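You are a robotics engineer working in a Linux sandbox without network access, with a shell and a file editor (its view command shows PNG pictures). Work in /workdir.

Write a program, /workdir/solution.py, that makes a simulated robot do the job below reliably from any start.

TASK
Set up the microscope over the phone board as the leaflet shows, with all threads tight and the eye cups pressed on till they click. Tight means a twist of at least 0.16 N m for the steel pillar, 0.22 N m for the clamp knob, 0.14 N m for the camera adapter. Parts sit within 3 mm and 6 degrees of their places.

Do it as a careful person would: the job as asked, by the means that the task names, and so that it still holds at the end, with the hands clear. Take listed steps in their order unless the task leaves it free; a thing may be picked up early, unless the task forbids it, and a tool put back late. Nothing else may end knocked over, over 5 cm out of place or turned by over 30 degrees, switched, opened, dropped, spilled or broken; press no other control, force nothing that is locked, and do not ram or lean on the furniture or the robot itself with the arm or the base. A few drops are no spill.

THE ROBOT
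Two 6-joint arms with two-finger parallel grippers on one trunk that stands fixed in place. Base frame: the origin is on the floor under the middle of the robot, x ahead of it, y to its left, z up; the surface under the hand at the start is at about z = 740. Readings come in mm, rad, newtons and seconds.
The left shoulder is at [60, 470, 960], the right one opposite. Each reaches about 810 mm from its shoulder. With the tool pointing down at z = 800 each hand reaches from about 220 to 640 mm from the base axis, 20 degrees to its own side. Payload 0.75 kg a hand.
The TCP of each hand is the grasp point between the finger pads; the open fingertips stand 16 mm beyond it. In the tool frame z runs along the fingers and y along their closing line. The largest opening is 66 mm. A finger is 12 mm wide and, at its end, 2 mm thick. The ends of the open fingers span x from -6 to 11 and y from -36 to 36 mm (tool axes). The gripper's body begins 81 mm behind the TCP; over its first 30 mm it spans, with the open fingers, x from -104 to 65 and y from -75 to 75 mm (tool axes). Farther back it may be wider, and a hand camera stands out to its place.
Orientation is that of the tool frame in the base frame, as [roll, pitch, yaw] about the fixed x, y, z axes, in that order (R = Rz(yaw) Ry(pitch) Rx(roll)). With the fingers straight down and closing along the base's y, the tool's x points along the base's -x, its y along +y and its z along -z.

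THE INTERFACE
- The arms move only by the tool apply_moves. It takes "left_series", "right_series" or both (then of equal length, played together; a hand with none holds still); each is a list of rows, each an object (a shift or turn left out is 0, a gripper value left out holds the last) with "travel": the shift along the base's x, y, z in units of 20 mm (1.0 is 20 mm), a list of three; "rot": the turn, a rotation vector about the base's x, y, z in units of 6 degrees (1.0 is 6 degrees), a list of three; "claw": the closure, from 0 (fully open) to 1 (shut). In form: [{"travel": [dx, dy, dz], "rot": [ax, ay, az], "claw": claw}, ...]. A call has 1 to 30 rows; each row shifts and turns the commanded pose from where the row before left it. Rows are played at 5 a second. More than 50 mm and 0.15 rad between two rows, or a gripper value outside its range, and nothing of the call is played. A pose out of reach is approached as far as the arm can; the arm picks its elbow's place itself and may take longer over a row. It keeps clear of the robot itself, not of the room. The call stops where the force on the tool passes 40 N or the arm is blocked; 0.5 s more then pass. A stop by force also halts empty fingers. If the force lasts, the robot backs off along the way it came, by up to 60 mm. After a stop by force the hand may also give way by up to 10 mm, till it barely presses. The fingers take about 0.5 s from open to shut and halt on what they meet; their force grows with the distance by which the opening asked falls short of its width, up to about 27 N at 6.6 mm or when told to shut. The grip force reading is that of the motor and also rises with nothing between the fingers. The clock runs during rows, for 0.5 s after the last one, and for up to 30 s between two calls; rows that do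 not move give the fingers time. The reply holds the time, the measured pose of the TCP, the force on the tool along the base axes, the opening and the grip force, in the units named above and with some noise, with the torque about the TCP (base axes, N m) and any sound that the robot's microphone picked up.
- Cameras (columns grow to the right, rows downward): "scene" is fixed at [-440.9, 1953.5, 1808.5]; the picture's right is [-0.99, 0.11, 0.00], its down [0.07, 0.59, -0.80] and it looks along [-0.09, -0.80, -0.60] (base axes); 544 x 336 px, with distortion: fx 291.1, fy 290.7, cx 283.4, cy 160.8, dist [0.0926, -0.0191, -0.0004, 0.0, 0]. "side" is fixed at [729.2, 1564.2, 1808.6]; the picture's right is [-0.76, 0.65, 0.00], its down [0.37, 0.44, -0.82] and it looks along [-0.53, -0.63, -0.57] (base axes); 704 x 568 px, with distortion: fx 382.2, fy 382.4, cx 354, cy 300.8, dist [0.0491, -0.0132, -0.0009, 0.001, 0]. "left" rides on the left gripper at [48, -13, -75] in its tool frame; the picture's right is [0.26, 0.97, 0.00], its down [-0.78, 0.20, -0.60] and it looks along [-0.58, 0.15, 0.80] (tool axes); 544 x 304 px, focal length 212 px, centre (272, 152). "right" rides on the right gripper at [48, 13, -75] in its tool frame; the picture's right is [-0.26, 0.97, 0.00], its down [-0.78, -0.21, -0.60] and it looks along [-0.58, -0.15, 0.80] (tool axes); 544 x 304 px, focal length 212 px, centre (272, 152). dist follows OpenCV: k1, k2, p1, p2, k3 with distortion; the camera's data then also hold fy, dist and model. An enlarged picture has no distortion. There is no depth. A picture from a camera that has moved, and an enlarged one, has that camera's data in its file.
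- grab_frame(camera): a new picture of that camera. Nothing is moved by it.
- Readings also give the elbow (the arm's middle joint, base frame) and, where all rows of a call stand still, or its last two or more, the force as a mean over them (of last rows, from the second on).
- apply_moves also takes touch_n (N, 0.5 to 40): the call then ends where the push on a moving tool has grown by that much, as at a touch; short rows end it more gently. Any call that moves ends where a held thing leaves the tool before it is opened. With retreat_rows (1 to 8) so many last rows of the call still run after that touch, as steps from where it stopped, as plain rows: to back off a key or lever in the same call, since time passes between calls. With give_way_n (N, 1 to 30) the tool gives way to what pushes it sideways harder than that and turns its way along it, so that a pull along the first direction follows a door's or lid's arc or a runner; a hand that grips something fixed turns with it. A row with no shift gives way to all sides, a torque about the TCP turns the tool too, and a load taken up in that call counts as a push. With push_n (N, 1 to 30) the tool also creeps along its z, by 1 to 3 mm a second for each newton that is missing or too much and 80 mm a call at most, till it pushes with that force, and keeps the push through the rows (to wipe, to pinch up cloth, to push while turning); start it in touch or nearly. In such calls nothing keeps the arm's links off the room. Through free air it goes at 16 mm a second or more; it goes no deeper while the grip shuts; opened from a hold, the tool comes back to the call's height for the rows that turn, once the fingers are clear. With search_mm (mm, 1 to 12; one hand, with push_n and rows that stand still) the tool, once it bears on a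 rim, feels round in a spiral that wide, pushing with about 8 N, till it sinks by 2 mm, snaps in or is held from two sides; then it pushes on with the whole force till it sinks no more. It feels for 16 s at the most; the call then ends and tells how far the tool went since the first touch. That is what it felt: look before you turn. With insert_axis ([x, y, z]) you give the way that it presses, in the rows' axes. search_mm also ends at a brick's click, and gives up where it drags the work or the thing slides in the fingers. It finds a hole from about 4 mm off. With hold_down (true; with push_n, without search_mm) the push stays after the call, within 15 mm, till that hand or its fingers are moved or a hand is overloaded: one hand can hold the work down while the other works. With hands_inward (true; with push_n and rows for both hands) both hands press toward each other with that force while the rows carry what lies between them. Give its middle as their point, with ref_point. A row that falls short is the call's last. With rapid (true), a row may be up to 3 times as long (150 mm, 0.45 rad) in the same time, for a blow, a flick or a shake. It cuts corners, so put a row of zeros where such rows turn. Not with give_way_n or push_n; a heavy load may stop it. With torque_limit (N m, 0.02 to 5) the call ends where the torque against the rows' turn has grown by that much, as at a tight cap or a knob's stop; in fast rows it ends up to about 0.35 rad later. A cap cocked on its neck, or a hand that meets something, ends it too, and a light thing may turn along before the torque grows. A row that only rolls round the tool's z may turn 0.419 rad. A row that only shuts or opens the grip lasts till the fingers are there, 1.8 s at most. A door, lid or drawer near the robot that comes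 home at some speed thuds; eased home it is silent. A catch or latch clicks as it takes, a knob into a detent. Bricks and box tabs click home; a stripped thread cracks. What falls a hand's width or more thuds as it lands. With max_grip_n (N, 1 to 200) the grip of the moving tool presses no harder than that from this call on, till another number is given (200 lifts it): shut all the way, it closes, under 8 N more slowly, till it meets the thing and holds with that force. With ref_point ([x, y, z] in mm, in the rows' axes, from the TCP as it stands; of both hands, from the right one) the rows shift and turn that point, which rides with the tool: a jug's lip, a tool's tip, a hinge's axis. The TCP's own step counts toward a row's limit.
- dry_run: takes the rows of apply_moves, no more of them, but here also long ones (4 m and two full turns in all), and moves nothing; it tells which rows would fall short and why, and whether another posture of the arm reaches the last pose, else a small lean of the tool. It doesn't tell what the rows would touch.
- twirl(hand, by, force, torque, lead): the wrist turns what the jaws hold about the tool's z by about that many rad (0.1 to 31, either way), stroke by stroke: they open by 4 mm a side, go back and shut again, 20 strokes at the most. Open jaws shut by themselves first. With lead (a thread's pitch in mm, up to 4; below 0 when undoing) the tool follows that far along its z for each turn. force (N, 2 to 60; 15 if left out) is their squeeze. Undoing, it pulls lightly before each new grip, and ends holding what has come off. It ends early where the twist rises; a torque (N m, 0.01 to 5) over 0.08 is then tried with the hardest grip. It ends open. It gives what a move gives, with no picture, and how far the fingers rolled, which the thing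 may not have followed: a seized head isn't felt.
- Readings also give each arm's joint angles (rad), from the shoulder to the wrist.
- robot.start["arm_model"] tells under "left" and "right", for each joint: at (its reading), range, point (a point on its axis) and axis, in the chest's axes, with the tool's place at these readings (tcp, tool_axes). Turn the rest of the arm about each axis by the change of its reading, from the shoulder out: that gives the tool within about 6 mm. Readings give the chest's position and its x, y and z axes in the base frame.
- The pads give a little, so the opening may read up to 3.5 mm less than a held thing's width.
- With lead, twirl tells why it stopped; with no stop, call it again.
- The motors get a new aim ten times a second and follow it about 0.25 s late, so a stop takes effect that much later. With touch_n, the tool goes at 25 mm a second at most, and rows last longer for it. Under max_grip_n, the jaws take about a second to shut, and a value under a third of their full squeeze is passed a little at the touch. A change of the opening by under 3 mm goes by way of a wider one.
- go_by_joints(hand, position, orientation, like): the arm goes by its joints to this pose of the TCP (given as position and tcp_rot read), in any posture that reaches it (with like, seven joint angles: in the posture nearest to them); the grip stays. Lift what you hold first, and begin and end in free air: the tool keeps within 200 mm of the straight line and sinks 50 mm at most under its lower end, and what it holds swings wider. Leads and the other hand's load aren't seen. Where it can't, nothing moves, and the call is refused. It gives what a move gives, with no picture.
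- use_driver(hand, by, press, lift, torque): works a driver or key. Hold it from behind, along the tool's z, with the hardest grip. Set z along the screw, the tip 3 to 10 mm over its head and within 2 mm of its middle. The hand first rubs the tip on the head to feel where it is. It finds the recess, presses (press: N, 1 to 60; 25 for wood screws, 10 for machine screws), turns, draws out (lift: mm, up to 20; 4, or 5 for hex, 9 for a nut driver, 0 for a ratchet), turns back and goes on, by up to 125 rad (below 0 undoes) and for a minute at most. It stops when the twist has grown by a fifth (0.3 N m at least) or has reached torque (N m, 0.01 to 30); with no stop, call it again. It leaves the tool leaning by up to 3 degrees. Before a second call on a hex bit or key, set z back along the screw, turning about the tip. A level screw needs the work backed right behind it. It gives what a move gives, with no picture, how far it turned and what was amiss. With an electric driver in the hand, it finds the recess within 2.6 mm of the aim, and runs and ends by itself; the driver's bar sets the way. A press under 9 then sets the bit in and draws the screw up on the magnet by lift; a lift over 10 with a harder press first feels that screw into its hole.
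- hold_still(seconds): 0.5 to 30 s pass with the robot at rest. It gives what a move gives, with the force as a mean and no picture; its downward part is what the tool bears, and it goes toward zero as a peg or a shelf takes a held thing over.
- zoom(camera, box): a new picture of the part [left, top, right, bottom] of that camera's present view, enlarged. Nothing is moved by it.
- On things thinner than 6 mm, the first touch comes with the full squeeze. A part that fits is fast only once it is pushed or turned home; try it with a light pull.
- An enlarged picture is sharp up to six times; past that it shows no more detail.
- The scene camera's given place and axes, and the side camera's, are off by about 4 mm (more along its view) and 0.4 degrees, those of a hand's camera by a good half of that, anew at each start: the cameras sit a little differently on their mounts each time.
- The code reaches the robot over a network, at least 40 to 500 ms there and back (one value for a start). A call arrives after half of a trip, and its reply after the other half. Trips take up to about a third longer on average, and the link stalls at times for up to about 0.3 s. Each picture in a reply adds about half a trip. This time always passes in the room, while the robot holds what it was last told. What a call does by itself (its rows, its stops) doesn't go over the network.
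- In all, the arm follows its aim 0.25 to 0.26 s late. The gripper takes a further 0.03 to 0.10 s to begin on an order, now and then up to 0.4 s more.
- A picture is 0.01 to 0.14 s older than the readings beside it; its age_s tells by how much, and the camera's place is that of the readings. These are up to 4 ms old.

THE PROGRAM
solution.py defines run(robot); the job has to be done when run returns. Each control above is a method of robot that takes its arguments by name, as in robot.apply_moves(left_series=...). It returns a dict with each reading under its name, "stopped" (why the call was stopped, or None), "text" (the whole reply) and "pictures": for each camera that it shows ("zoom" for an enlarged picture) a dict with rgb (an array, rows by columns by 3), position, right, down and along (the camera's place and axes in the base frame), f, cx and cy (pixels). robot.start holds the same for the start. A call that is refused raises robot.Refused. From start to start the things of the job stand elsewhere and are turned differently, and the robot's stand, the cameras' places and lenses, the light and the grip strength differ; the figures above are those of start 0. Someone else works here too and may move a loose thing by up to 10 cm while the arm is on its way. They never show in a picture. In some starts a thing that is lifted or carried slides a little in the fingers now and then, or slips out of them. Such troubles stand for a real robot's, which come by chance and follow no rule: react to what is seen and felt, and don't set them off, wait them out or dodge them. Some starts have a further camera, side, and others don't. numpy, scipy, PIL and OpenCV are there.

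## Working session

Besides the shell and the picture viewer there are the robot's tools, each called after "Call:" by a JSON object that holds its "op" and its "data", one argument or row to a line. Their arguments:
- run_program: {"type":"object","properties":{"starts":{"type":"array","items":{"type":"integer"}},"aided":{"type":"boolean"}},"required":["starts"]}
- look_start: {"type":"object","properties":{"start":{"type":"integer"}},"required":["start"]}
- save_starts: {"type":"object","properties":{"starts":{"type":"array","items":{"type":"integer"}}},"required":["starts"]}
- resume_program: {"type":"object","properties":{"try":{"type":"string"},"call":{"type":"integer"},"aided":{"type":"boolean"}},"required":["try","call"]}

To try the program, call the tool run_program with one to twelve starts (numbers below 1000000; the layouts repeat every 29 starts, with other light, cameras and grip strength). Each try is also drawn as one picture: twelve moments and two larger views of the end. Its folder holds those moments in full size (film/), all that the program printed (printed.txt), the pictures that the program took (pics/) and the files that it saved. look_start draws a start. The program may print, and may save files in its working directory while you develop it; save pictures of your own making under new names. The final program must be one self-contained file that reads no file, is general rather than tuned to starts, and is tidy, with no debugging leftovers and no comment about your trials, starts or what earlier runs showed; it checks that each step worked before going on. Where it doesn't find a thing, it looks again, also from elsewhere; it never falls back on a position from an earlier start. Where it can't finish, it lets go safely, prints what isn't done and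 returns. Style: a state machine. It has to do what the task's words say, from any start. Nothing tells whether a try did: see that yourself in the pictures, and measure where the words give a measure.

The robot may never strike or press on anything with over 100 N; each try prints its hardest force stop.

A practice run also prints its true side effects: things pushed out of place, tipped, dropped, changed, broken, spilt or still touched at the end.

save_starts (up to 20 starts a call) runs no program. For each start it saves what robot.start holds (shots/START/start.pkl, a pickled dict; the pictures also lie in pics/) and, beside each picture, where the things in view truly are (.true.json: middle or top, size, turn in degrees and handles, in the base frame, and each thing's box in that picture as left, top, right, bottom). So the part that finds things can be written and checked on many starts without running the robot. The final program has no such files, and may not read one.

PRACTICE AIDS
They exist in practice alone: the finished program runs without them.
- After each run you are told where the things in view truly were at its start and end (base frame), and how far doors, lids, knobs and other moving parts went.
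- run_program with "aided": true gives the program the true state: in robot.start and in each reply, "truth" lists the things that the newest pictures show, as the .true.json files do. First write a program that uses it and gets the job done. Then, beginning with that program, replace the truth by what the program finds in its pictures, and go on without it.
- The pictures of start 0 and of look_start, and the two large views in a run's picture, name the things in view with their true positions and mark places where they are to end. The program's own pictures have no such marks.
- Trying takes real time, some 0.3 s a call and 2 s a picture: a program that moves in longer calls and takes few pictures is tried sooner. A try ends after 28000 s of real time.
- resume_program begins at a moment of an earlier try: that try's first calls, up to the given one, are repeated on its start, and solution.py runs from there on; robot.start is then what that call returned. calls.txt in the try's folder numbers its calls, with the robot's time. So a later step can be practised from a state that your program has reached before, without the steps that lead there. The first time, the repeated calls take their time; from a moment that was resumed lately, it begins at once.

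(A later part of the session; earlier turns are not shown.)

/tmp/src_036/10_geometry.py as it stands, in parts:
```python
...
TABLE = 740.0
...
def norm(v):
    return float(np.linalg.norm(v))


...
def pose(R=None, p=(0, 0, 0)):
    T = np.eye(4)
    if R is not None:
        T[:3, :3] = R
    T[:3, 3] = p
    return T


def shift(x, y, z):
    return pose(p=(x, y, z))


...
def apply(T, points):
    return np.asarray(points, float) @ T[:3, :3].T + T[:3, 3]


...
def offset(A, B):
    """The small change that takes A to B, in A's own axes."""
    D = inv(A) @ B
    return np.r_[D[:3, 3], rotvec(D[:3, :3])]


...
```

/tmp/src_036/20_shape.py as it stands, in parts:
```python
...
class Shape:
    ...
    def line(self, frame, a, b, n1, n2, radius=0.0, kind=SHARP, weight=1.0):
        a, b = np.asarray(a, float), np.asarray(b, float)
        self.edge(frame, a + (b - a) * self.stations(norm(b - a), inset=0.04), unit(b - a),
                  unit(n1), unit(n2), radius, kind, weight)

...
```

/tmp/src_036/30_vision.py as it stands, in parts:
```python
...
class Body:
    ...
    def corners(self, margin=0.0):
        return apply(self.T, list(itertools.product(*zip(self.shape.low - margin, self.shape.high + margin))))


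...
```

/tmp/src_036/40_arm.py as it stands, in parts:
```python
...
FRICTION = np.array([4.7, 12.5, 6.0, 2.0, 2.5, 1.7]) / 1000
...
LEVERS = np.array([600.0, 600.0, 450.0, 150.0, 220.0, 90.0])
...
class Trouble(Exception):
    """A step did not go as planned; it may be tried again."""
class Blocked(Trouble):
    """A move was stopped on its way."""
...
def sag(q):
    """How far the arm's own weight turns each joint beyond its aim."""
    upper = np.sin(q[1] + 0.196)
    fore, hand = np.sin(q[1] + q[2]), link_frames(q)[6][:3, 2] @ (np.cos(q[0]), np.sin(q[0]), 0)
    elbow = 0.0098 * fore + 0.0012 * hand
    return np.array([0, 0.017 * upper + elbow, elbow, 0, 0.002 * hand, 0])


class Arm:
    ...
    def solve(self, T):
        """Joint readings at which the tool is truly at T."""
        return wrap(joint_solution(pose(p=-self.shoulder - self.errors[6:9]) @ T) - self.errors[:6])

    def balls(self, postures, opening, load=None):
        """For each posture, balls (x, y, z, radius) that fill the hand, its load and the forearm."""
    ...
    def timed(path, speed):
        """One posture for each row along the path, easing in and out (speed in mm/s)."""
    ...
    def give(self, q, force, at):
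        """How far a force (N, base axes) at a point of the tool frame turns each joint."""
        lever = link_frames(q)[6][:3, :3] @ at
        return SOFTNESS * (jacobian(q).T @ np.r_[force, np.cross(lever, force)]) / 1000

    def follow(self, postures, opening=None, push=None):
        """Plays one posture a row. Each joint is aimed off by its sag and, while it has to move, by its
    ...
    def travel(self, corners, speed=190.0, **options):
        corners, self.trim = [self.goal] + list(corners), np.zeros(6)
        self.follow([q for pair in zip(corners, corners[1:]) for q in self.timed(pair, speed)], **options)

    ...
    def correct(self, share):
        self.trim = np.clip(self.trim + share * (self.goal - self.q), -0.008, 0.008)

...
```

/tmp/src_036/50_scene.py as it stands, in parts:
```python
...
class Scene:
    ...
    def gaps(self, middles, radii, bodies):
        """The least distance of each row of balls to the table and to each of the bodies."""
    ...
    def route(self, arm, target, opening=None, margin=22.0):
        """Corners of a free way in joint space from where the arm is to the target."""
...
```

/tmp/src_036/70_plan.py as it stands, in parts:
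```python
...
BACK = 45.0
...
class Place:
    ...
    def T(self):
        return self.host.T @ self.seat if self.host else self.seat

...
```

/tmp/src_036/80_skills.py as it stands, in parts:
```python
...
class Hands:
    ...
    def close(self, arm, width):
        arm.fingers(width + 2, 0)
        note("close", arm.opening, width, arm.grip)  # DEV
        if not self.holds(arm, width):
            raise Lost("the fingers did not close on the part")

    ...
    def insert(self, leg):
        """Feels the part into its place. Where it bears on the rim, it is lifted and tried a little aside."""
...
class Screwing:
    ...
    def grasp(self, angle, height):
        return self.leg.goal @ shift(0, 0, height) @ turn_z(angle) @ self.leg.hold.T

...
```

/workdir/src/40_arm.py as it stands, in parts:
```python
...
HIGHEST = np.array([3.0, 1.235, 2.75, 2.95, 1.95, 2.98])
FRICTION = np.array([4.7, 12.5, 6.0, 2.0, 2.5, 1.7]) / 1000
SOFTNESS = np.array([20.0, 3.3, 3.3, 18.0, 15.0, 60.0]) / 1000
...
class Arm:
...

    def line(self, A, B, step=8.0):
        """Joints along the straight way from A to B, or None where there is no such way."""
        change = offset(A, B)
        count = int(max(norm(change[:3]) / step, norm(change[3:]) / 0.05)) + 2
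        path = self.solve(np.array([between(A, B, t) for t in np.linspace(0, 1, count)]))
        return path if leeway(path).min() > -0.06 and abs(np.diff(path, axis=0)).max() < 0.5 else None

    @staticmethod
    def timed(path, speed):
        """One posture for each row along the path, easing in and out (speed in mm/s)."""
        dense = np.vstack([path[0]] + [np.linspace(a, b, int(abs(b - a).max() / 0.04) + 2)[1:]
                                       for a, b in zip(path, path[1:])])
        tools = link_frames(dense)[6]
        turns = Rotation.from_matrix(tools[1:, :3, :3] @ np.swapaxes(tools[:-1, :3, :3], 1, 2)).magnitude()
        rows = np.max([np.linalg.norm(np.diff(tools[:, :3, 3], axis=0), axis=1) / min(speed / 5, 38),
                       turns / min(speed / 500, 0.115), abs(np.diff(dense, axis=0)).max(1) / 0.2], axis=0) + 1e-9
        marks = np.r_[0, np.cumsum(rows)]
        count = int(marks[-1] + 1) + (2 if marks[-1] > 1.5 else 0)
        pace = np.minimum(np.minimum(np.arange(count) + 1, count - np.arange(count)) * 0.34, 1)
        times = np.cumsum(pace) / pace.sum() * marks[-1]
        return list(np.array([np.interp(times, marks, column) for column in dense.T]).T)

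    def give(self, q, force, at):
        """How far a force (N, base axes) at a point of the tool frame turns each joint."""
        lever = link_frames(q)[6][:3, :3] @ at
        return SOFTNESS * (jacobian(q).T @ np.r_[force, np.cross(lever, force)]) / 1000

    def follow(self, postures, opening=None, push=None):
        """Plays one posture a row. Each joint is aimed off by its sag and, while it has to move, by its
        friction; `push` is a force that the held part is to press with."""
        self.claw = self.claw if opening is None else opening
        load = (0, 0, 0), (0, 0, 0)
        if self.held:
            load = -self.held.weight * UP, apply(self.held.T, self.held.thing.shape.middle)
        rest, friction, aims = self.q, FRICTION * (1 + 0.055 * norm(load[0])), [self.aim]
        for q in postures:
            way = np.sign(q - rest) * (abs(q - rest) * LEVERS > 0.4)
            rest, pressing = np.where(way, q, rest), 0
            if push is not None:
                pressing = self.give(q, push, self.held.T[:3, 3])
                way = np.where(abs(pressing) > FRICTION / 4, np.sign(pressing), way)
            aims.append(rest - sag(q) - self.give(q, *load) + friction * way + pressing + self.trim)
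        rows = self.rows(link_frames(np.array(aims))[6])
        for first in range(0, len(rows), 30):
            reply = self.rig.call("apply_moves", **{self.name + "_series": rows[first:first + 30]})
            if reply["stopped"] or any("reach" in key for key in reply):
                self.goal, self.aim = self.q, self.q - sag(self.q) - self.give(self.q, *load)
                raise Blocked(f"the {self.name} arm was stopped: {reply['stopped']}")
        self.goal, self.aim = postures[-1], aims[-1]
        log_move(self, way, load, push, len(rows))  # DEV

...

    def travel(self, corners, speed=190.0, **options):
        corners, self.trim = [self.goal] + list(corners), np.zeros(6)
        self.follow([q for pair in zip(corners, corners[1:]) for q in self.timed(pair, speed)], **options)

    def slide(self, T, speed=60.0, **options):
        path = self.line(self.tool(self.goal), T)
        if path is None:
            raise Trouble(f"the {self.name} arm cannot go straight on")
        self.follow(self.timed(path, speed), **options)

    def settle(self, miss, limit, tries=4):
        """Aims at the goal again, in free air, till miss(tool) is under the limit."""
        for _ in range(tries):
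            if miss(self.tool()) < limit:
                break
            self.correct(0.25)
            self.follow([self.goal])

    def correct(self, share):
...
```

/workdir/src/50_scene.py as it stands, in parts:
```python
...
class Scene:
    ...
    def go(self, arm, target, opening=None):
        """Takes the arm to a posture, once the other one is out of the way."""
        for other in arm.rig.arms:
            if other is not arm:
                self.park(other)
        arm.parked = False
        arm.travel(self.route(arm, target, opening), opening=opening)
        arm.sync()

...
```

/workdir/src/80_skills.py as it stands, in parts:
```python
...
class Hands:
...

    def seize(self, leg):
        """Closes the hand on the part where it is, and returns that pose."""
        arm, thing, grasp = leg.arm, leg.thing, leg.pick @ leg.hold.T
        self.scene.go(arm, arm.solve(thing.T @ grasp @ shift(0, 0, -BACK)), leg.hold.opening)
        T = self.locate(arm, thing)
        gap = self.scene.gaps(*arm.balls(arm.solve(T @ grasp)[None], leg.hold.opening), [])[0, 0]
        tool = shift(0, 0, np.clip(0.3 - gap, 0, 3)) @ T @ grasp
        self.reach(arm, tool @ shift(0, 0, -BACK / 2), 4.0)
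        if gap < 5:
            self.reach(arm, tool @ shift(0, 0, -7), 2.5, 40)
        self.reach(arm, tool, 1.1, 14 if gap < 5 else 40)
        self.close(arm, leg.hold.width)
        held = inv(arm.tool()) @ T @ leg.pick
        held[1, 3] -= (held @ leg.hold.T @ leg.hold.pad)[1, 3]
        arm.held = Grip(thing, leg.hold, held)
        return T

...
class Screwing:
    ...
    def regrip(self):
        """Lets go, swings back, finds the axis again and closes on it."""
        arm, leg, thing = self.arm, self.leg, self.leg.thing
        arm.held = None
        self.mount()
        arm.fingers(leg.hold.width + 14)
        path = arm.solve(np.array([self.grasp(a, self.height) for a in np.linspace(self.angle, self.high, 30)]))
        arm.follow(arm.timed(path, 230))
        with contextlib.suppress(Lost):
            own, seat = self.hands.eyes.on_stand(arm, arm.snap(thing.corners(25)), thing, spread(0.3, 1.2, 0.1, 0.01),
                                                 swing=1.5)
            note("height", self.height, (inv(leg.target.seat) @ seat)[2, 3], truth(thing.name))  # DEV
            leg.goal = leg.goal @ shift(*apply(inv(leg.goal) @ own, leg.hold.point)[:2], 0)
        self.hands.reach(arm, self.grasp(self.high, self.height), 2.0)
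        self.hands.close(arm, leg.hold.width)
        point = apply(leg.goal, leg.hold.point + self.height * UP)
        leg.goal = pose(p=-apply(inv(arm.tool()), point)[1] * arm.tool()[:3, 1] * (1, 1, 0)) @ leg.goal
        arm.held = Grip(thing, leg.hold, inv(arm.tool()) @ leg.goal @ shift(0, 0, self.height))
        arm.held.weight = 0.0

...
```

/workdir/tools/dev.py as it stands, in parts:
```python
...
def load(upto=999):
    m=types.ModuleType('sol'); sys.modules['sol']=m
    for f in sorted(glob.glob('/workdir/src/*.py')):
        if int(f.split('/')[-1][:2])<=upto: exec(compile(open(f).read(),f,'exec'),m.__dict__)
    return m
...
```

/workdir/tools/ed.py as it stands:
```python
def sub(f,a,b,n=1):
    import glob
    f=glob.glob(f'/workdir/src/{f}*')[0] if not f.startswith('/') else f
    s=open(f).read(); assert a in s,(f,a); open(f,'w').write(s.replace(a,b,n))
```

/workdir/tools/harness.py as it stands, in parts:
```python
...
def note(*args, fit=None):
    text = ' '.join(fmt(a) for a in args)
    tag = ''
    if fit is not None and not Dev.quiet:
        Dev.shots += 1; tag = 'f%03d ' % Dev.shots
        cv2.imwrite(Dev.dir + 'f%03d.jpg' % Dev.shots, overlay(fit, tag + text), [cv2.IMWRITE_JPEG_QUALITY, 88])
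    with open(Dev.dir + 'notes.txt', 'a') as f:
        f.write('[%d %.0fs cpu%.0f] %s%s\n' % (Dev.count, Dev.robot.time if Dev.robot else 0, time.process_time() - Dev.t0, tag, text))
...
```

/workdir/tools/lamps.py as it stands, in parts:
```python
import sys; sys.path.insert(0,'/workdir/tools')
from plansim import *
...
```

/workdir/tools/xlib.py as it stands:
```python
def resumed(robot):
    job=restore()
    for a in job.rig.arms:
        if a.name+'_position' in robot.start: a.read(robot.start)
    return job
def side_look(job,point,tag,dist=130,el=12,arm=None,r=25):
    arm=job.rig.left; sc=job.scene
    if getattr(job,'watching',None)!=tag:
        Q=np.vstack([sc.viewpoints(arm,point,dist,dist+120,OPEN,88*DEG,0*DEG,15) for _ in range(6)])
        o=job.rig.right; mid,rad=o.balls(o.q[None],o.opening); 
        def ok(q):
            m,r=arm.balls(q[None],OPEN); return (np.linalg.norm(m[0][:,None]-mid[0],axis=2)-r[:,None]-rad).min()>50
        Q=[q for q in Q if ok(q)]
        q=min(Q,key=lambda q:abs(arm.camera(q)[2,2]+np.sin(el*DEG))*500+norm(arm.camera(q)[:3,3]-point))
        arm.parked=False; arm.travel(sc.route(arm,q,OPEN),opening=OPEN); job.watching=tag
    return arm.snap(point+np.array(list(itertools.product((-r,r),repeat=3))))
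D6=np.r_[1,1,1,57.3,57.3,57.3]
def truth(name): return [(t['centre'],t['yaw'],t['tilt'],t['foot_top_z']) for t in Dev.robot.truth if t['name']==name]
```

View /tmp/m.png

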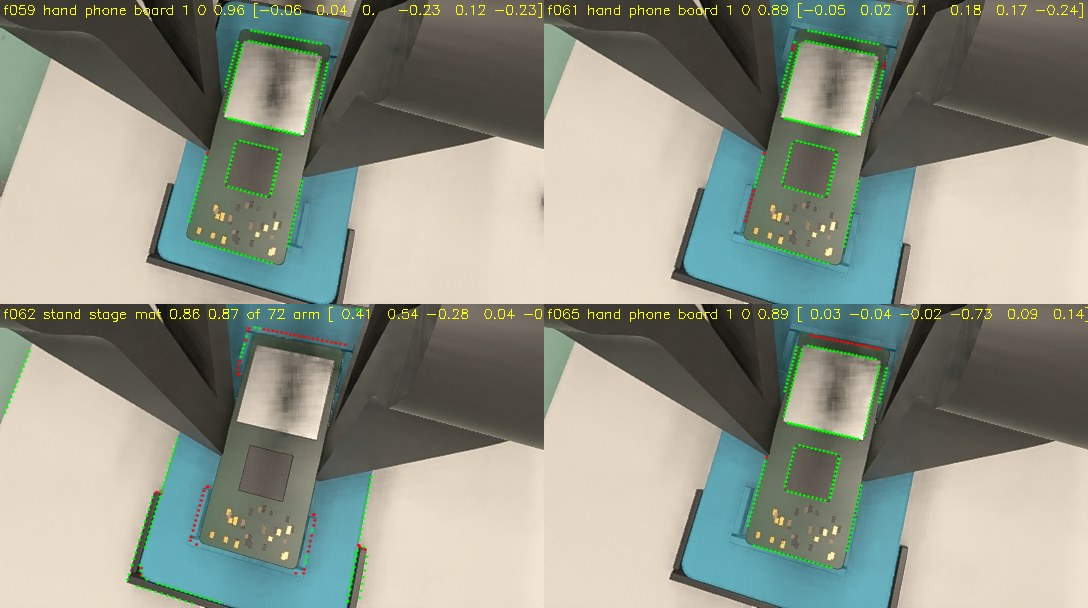

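```bash
cd /workdir && cat tools/ed.py && cat > /tmp/e.py <<'E'
import sys; sys.path.insert(0,'/workdir/tools')
from ed import sub
sub('40','FRICTION = np.array([4.7, 12.5, 6.0, 2.0, 2.5, 1.7]) / 1000','FRICTION, LOAD_FRICTION = np.array([4.9, 4.9, 6.9, 3.3, 1.8, 4.2]) / 1000, np.array([0, 0.41, 0, 0, 0, 0])')
sub('40','''        rest, friction, aims = self.q, FRICTION * (1 + 0.055 * norm(load[0])), [self.aim]
        for q in postures:
            way = np.sign(q - rest) * (abs(q - rest) * LEVERS > 0.4)
            rest, pressing = np.where(way, q, rest), 0
            if push is not None:
                pressing = self.give(q, push, self.held.T[:3, 3])
                way = np.where(abs(pressing) > FRICTION / 4, np.sign(pressing), way)
            aims.append(rest - sag(q) - self.give(q, *load) + friction * way + pressing + self.trim)
''','''        rest, aims = self.q, [self.aim]
        for q in postures:
            way, bend = np.sign(q - rest) * (abs(q - rest) * LEVERS > 0.4), sag(q) + self.give(q, *load)
            rest, friction, pressing = np.where(way, q, rest), FRICTION + LOAD_FRICTION * abs(bend), 0
            if push is not None:
                pressing = self.give(q, push, self.held.T[:3, 3])
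                way = np.where(abs(pressing) > friction / 4, np.sign(pressing), way)
            aims.append(rest - bend + friction * way + pressing + self.trim)
''')
sub('40','''    def travel(self, corners, speed=190.0, **options):
        corners, self.trim = [self.goal] + list(corners), np.zeros(6)
        self.follow([q for pair in zip(corners, corners[1:]) for q in self.timed(pair, speed)], **options)

    def slide(self, T, speed=60.0, **options):
        path = self.line(self.tool(self.goal), T)
        if path is None:
            raise Trouble(f"the {self.name} arm cannot go straight on")
        self.follow(self.timed(path, speed), **options)

    def settle(self, miss, limit, tries=4):
        """Aims at the goal again, in free air, till miss(tool) is under the limit."""
        for _ in range(tries):
            if miss(self.tool()) < limit:
                break
            self.correct(0.25)
            self.follow([self.goal])
''','''    def travel(self, corners, opening=None):
        corners, self.trim = [self.goal] + list(corners), np.zeros(6)
        self.follow([q for pair in zip(corners, corners[1:]) for q in self.timed(pair, 190)], opening)

    def slide(self, T, speed, push=None):
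        path = self.line(self.tool(self.goal), T)
        if path is None:
            raise Trouble(f"the {self.name} arm cannot go straight on")
        self.follow(self.timed(path, speed), push=push)

    def miss(self):
        """How far the fingers are off their goal."""
        change = offset(self.tool(self.goal), self.tool())
        return norm(change[:3]) + 40 * norm(change[3:])

    def reach(self, T, limit, speed=60.0):
        """Goes straight to a tool pose in free air, and aims at it again till the miss is under the
        limit, which grows with each try."""
        self.slide(T, speed)
        if self.miss() > 10:
            raise Blocked(f"something is in the {self.name} hand's way")
        for k in range(7):
            if self.miss() < limit * (1 + k / 4):
                break
            self.correct(0.25)
            self.follow([self.goal])
''')
sub('80','''    @staticmethod
    def reach(arm, T, limit=0.7, speed=60.0, **options):
        """Goes straight to a tool pose and settles there."""
        def miss(tool):
            change = offset(T, tool)
            return norm(change[:3]) + 40 * norm(change[3:])
        arm.slide(T, speed, **options)
        if miss(arm.tool()) > 10:
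            raise Blocked(f"something is in the {arm.name} hand's way")
        arm.settle(miss, limit)

''','')
sub('80','''        gap = self.scene.gaps(*arm.balls(arm.solve(T @ grasp)[None], leg.hold.opening), [])[0, 0]
        tool = shift(0, 0, np.clip(0.3 - gap, 0, 3)) @ T @ grasp
        self.reach(arm, tool @ shift(0, 0, -BACK / 2), 4.0)
        if gap < 5:
            self.reach(arm, tool @ shift(0, 0, -7), 2.5, 40)
        self.reach(arm, tool, 1.1, 14 if gap < 5 else 40)
        self.close(arm, leg.hold.width)
''','''        middles, radii = arm.balls(arm.solve(T @ grasp)[None], leg.hold.opening)
        floor = apply(T, thing.shape.patches[:, :3])[:, 2].min()
        self.approach(arm, T @ grasp, (middles[..., 2] - radii).min() - (floor if floor < TABLE + 6 else TABLE))
        self.close(arm, leg.hold.width)
''')
sub('80','''    def seize(self, leg):
        """Closes the hand on the part where it is, and returns that pose."""
''','''    @staticmethod
    def approach(arm, tool, gap):
        """Brings the open hand to a pose that is `gap` over the table. The last bit of a low way is
        crept, and taken again a little higher if the fingers bear on the table."""
        arm.reach(tool @ shift(0, 0, -BACK / 2), 4.0)
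        if gap > 4:
            return arm.reach(tool, 1.1, 40)
        tool = shift(0, 0, np.clip(0.3 - gap, 0, 3)) @ tool
        for limit in (1.6, 2.0, 2.5, 5.0):
            arm.reach(tool @ shift(0, 0, -6), 2.0, 40)
            try:
                arm.slide(tool, 14)
                note("crept", gap, (arm.tool() - tool)[:3, 3], arm.miss(), arm.force)  # DEV
                if arm.miss() < limit:
                    return
                arm.correct(0.25)
            except Blocked:
                tool = shift(0, 0, 1) @ tool
        raise Blocked(f"something is in the {arm.name} hand's way")

    def seize(self, leg):
        """Closes the hand on the part where it is, and returns that pose."""
''')
sub('80','self.hands.reach(arm, self.grasp(self.high, self.height), 2.0)','arm.reach(self.grasp(self.high, self.height), 2.0)')
sub('50','arm.travel(self.route(arm, target, opening), opening=opening)','arm.travel(self.route(arm, target, opening), opening)')
E
python3 /tmp/e.py; grep -n "patches" src/20_shape.py | head; grep -n "reach(\|settle(\|slide(" src/*.py tools/xlib.py | grep -v "^src/40" | cut -c1-150
```

```text
def sub(f,a,b,n=1):
    import glob
    f=glob.glob(f'/workdir/src/{f}*')[0] if not f.startswith('/') else f
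    s=open(f).read(); assert a in s,(f,a); open(f,'w').write(s.replace(a,b,n))
212:        self.patches = self.skin[np.searchsorted(areas, (np.arange(200) + 0.5) / 200 * areas[-1])]
213:        self.patches[:, 7] = areas[-1] / 200
src/50_scene.py:54:    def slide(self, change, point, share):
src/80_skills.py:95:        scene.slide(change, about[:3, 3], 0.7)
src/80_skills.py:171:        arm.reach(tool @ shift(0, 0, -BACK / 2), 4.0)
src/80_skills.py:173:            return arm.reach(tool, 1.1, 40)
src/80_skills.py:176:            arm.reach(tool @ shift(0, 0, -6), 2.0, 40)
src/80_skills.py:178:                arm.slide(tool, 14)
src/80_skills.py:206:        arm.slide(leg.source.lifted(leg.source.rise + 25) @ arm.tool(arm.goal), 45)
src/80_skills.py:252:        self.reach(arm, shift(0, 0, 4) @ leg.tool(0), 2.5)
src/80_skills.py:253:        arm.slide(shift(0, 0, -2) @ leg.tool(0), 12)
src/80_skills.py:265:            arm.slide(leg.tool(place.rise + 13), 35)
src/80_skills.py:274:            leg.arm.slide(leg.tool(leg.target.rise + height), 30)
src/80_skills.py:281:        leg.arm.slide(leg.tool(-2), 10)
src/80_skills.py:295:                arm.slide(leg.tool(max(height - step, bottom - 1)), 8 + step,
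src/80_skills.py:321:            leg.arm.slide(leg.tool(0), 12, push=-force * leg.goal[:3, 2])
src/80_skills.py:332:            arm.slide(leg.tool(0), 20, push=force * leg.goal[:3, 1])
src/80_skills.py:346:        arm.slide(here @ shift(0, 0, -BACK), 50)
src/80_skills.py:354:                arm.slide(leg.tool(leg.target.rise + 16, foot[:2]), 35)
src/80_skills.py:362:                arm.slide(arm.tool() @ shift(0, 0, -BACK), 50)
src/80_skills.py:452:        arm.reach(self.grasp(self.high, self.height), 2.0)
```

```bash
cd /workdir && cat src/20_shape.py
```

```text
# --------------------------------------------------------------------------
# Shapes: edges for the camera fits, solids for hiding and collision tests,
# and coloured surface points for telling the parts apart
# --------------------------------------------------------------------------

SHARP, ROUNDED, AXIS, HOLLOW = range(4)
BLACK, WHITE, METAL, RED, YELLOW, CYAN, BLUE, GREEN, GREY, MIRROR = range(10)


class Solid:
    """A convex body given by its planes, or a tube round its frame's z."""

    def __init__(self, frame, planes=None, corners=None, tube=None, skin=0.25):
        self.to_local, self.planes, self.tube, self.skin = inv(frame), planes, tube, skin
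        if tube:
            radius, _, low, high = tube
            corners = [(radius, 0, low), (-radius, 0, high)]
        corners = apply(frame, corners)
        self.middle = (corners.min(0) + corners.max(0)) / 2
        self.size = np.linalg.norm(corners - self.middle, axis=1).max()

    def distance(self, points):
        p = apply(self.to_local, points)
        if self.planes is not None:
            d = p @ self.planes[:, :3].T - self.planes[:, 3]
            if len(self.planes) == 6:
                return np.linalg.norm(np.maximum(d, 0), axis=-1) + np.minimum(d.max(-1), 0)
            return d.max(-1)
        radius, bore, low, high = self.tube
        r = np.hypot(p[..., 0], p[..., 1])
        a = np.maximum(r - radius, bore - r) if bore else r - radius
        b = np.maximum(low - p[..., 2], p[..., 2] - high)
        return np.hypot(np.maximum(a, 0), np.maximum(b, 0)) + np.minimum(np.maximum(a, b), 0)

    def hides(self, eye, points, margin):
        """Which lines of sight pass through this solid grown by the margin."""
        grow = margin - self.skin
        o = apply(self.to_local, eye)
        d = apply(self.to_local, points) - o
        if self.planes is not None:
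            planes = self.planes
        else:
            planes = np.array([[0, 0, 1, self.tube[3]], [0, 0, -1, -self.tube[2]]], float)
        rate = d @ planes[:, :3].T
        rate = np.where(np.abs(rate) < 1e-9, 1e-9, rate)
        t = (planes[:, 3] + grow - planes[:, :3] @ o) / rate
        first = np.maximum(np.where(rate < 0, t, 0).max(1), 0)
        last = np.minimum(np.where(rate > 0, t, 1).min(1), 1 - max(grow, 0) * 2 / np.linalg.norm(d, axis=1))
        if self.tube is None:
            return first < last
        a = np.maximum(d[:, 0] ** 2 + d[:, 1] ** 2, 1e-9)
        mid = -(d[:, :2] @ o[:2]) / a
        miss = o[:2] @ o[:2] - a * mid ** 2
        half = np.sqrt(np.maximum((self.tube[0] + grow) ** 2 - miss, 0) / a)
        first, last = np.maximum(first, mid - half), np.minimum(last, mid + half)
        if not self.tube[1]:
            return first < last
        half = np.sqrt(np.maximum((self.tube[1] - grow) ** 2 - miss, 0) / a)
        return (first < last) & ((first < mid - half) | (last > mid + half))


class Shape:
    def __init__(self, step=1.5):
        self.step, self.solids, self._edges, self._skin = step, [], [], []

    def edge(self, frame, points, tangent, n1, n2, radius, kind, weight):
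        points = np.atleast_2d(points)
        if weight:
            ones = np.ones((len(points), 1))
            vectors = [(v * ones) @ frame[:3, :3].T for v in (tangent, n1, n2)]
            self._edges.append(np.hstack([apply(frame, points), *vectors,
                                          np.reshape(radius, (-1, 1)) * ones, kind * ones, weight * ones]))

    def paint(self, frame, points, normal, colour, area):
        points = np.atleast_2d(points)
        ones = np.ones((len(points), 1))
        self._skin.append(np.hstack([apply(frame, points), (normal * ones) @ frame[:3, :3].T, colour * ones,
                                     area / len(points) * ones]))

    def stations(self, length, step=None, inset=0.0):
        count = max(1, int(round(length / (step or self.step) + 0.237)))
        return (inset + (np.arange(count) + 0.5) / count * (1 - 2 * inset))[:, None]

    def circle(self, radius, step=None):
        count = 4 * max(2, int(round(radius * 1.57 / (step or self.step) + 0.237)))
        a = (np.arange(count) + 0.5) * 2 * np.pi / count
        return np.c_[np.cos(a), np.sin(a), 0 * a]

    def line(self, frame, a, b, n1, n2, radius=0.0, kind=SHARP, weight=1.0):
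        a, b = np.asarray(a, float), np.asarray(b, float)
        self.edge(frame, a + (b - a) * self.stations(norm(b - a), inset=0.04), unit(b - a),
                  unit(n1), unit(n2), radius, kind, weight)

    def lathe(self, steps, frame=EYE, bore=0.0, floor=None, weight=1.0, foot=0.4):
        """A turned body from (radius, low, high, colour, low fillet, high fillet) steps."""
        steps = [tuple(s) + (0.0,) * (6 - len(s)) for s in steps]
        for i, (r, low, high, colour, *fillets) in enumerate(steps):
            below = steps[i - 1][0] if i else 0.0
            above = steps[i + 1][0] if i + 1 < len(steps) else 0.0
            for z, sign, other, f in ((low, -1, below, fillets[0]), (high, 1, above, fillets[1])):
                out = self.circle(r)
                along = np.cross(UP, out)
                if other < r:
                    w = weight * (foot if i == 0 and sign < 0 else 1)
                    self.edge(frame, out * (r - f) + UP * (z - sign * f), along, out, sign * UP, f,
                              ROUNDED if f else SHARP, w)
                    inner = max(other, bore)
                    rings = inner + self.stations(r - inner, 4.0)[:, 0] * (r - inner)
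                    for ring in rings:
                        self.paint(frame, self.circle(ring, 4.0) * ring + UP * z, sign * UP, colour,
                                   2 * np.pi * ring * (r - inner) / len(rings))
                elif other == r and sign > 0:
                    self.edge(frame, out * r + UP * z, along, out, out, 0, SHARP, weight)
                elif other > r and colour != steps[i + sign][3]:
                    self.edge(frame, out * r + UP * z, along, out, -sign * UP, 0, HOLLOW, weight * 0.5)
            if high - low - sum(fillets) > 1.4:
                self.line(frame, UP * (low + fillets[0]), UP * (high - fillets[1]), UP, UP, r, AXIS, weight)
            out, levels = self.circle(r, 4.0), low + self.stations(high - low, 4.0)[:, 0] * (high - low)
            for z in levels:
                band = 2 * np.pi * (high - low) / len(levels)
                self.paint(frame, out * r + UP * z, out, MIRROR if colour == METAL else colour, band * r)
                if bore and z > max(steps[-1][2] - 1.5 * bore, -np.inf if floor is None else floor):
                    self.paint(frame, out * bore + UP * z, -out, colour, band * bore)
            skin = 0.25 + 0.3 * max(fillets)
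            if bore and floor is not None and low < floor:
                self.solids.append(Solid(frame, tube=(r, 0, low, min(floor, high)), skin=skin))
                low = floor
            if low < high:
                self.solids.append(Solid(frame, tube=(r, bore, low, high), skin=skin))
        if bore:
            out = self.circle(bore)
            along = np.cross(UP, out)
            self.edge(frame, out * bore + UP * steps[-1][2], along, -out, UP, 0, SHARP, weight)
            if floor is None:
                self.edge(frame, out * bore + UP * steps[0][1], along, -out, -UP, 0, SHARP, weight * foot)
        return self

    def mark(self, frame, radius, z, colour=None, weight=1.0):
        """A round patch of another colour on a flat face."""
        out = self.circle(radius)
        self.edge(frame, out * radius + UP * z, np.cross(UP, out), UP, UP, 0, SHARP, weight)
        if colour is not None:
            for rows in self._skin:
                local = apply(inv(frame), rows[:, :3])
                rows[(np.hypot(local[:, 0], local[:, 1]) < radius) & (abs(local[:, 2] - z) < 0.1), 6] = colour
        return self

    def box(self, low, high, colour, frame=EYE, corner=0.0, fillet=0.0, weight=1.0, foot=0.4, hidden=()):
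        """A block whose upright edges are rounded by `corner`, the others by `fillet`."""
        low, high = np.array(low, float), np.array(high, float)
        middle, half = (low + high) / 2, (high - low) / 2
        frame = frame @ pose(p=middle)
        corner = max(corner, fillet)
        kind = ROUNDED if fillet else SHARP
        planes = [np.r_[s * np.eye(3)[k], half[k]] for k in range(3) for s in (1, -1)]
        for side in range(4):
            T = frame @ turn_z(side * np.pi / 2)
            a, b, c = half[side % 2], half[1 - side % 2], half[2]
            for sign, w in ((1, weight), (-1, weight * foot)):
                z = sign * (c - fillet)
                if side not in hidden:
                    self.line(T, (a - fillet, corner - b, z), (a - fillet, b - corner, z), (1, 0, 0), sign * UP,
                              fillet, kind, w)
                if corner > 2.5:
                    out = self.circle(corner)
                    out = out[:len(out) // 4]
                    self.edge(T, out * (corner - fillet) + (a - corner, b - corner, z), np.cross(UP, out), out,
                              sign * UP, fillet, kind, w)
            if c - fillet > 1.6 and side not in hidden and (side + 1) % 4 not in hidden:
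                self.line(T, (a - corner, b - corner, fillet - c), (a - corner, b - corner, c - fillet),
                          (1, 0, 0), (0, 1, 0), corner, ROUNDED if corner else SHARP, weight)
            if corner > 1:
                n = turn_z((side + 0.5) * np.pi / 2)[:3, 0]
                planes.append(np.r_[n, (a + b - 2 * corner) * 0.7071 + corner * 0.93])
        gap = max(4.0, half.max() / 10)
        for k, sign in itertools.product(range(3), (1, -1)):
            axes = [[sign * half[k]] if j == k else (self.stations(2 * half[j], gap)[:, 0] * 2 - 1) * half[j]
                    for j in range(3)]
            self.paint(frame, list(itertools.product(*axes)), sign * np.eye(3)[k], colour,
                       4 * half.prod() / half[k])
        self.solids.append(Solid(frame, np.array(planes), [-half, half], skin=0.25 + 0.3 * fillet))
        return self

    def hull(self, corners, colour, frame=EYE, fillet=0.0, weight=0.0):
        """The convex body round some corners, grown by `fillet`."""
        corners = np.asarray(corners, float)
        equations = ConvexHull(corners).equations * (1, 1, 1, -1)
        planes = equations[np.sort(np.unique(equations.round(4) + 0.0, axis=0, return_index=True)[1])]
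        touching = abs(planes[:, :3] @ corners.T - planes[:, 3:]) < 0.01
        for i, j in itertools.combinations(range(len(corners)), 2):
            faces = planes[touching[:, i] & touching[:, j], :3]
            if weight and len(faces) == 2:
                self.line(frame, corners[i], corners[j], *faces, fillet, ROUNDED if fillet else SHARP, weight)
        for plane, face in zip(planes, touching):
            middle = corners[face].mean(0)
            points = np.vstack([middle, (2 * corners[face] + middle) / 3, (corners[face] + 2 * middle) / 3])
            area = ConvexHull(np.vstack([corners[face], corners[face] + plane[:3]])).volume
            self.paint(frame, points + fillet * plane[:3], plane[:3], colour, area)
        planes = np.vstack([planes, planes[:1]]) if len(planes) == 6 else planes
        self.solids.append(Solid(frame, planes + (0, 0, 0, fillet), corners, skin=0.25 + 0.5 * fillet))
        self.solids[-1].size += 2 * fillet
        return self

    def done(self):
        self.edges = np.vstack(self._edges) if self._edges else np.zeros((0, 15))
        skin = np.vstack(self._skin)
        lifted = skin[:, :3] + 0.4 * skin[:, 3:6]
        self.skin = skin[self.distance(lifted) > 0]
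        areas = np.cumsum(self.skin[:, 7])
        self.patches = self.skin[np.searchsorted(areas, (np.arange(200) + 0.5) / 200 * areas[-1])]
        self.patches[:, 7] = areas[-1] / 200
        self.low, self.high = skin[:, :3].min(0), skin[:, :3].max(0)
        self.middle = (self.low + self.high) / 2
        self.size = np.linalg.norm(skin[:, :3] - self.middle, axis=1).max() + 2
        return self

    def distance(self, points):
        return np.min([s.distance(points) for s in self.solids], axis=0)

    def hides(self, eye, points, margin=0.0):
        hidden = np.zeros(len(points), bool)
        rays = unit(points - eye)
        for s in self.solids:
            to = s.middle - eye
            near = ~hidden & (to @ to - (rays @ to) ** 2 < (s.size + margin) ** 2)
            if near.any():
                hidden[near] = s.hides(eye, points[near], margin)
        return hidden

    def outline(self, eye):
        """Points, tangents and weights of the edges that face an eye (all in the shape's axes),
        and the way that each leads out of the body's silhouette (zero on inner edges)."""
        axis = self.edges[self.edges[:, 13] == AXIS]
        flipped = axis * np.r_[1, 1, 1, -1, -1, -1, np.ones(9)]
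        rows = np.vstack([self.edges, flipped])
        p, t, n1, n2, radius, kind = rows[:, :3], rows[:, 3:6], rows[:, 6:9], rows[:, 9:12], rows[:, 12], rows[:, 13]
        view = p - eye
        flat = view - t * (view * t).sum(1, keepdims=True)
        reach = np.linalg.norm(flat, axis=1)
        side = unit(np.cross(t, flat))
        side *= np.where((kind != AXIS) & ((side * (n1 + n2)).sum(1) < 0), -1, 1)[:, None]
        sine = np.minimum(radius / np.maximum(reach, 1e-6), 0.99)[:, None]
        points = p + radius[:, None] * (side * np.sqrt(1 - sine ** 2) - unit(flat) * sine)
        view = unit(points - eye)
        f1, f2 = -(view * n1).sum(1), -(view * n2).sum(1)
        rim = (kind == AXIS) | ((f1 * f2 < 0) & (kind != HOLLOW))
        crease = (np.minimum(f1, f2) > 0.06) & ((kind == SHARP) | (kind == HOLLOW))
        keep = (rim | crease) & (reach > 0.25 * np.linalg.norm(p - eye, axis=1))
        return points[keep], t[keep], rows[keep, 14], (side * rim[:, None])[keep], np.flatnonzero(keep)
```

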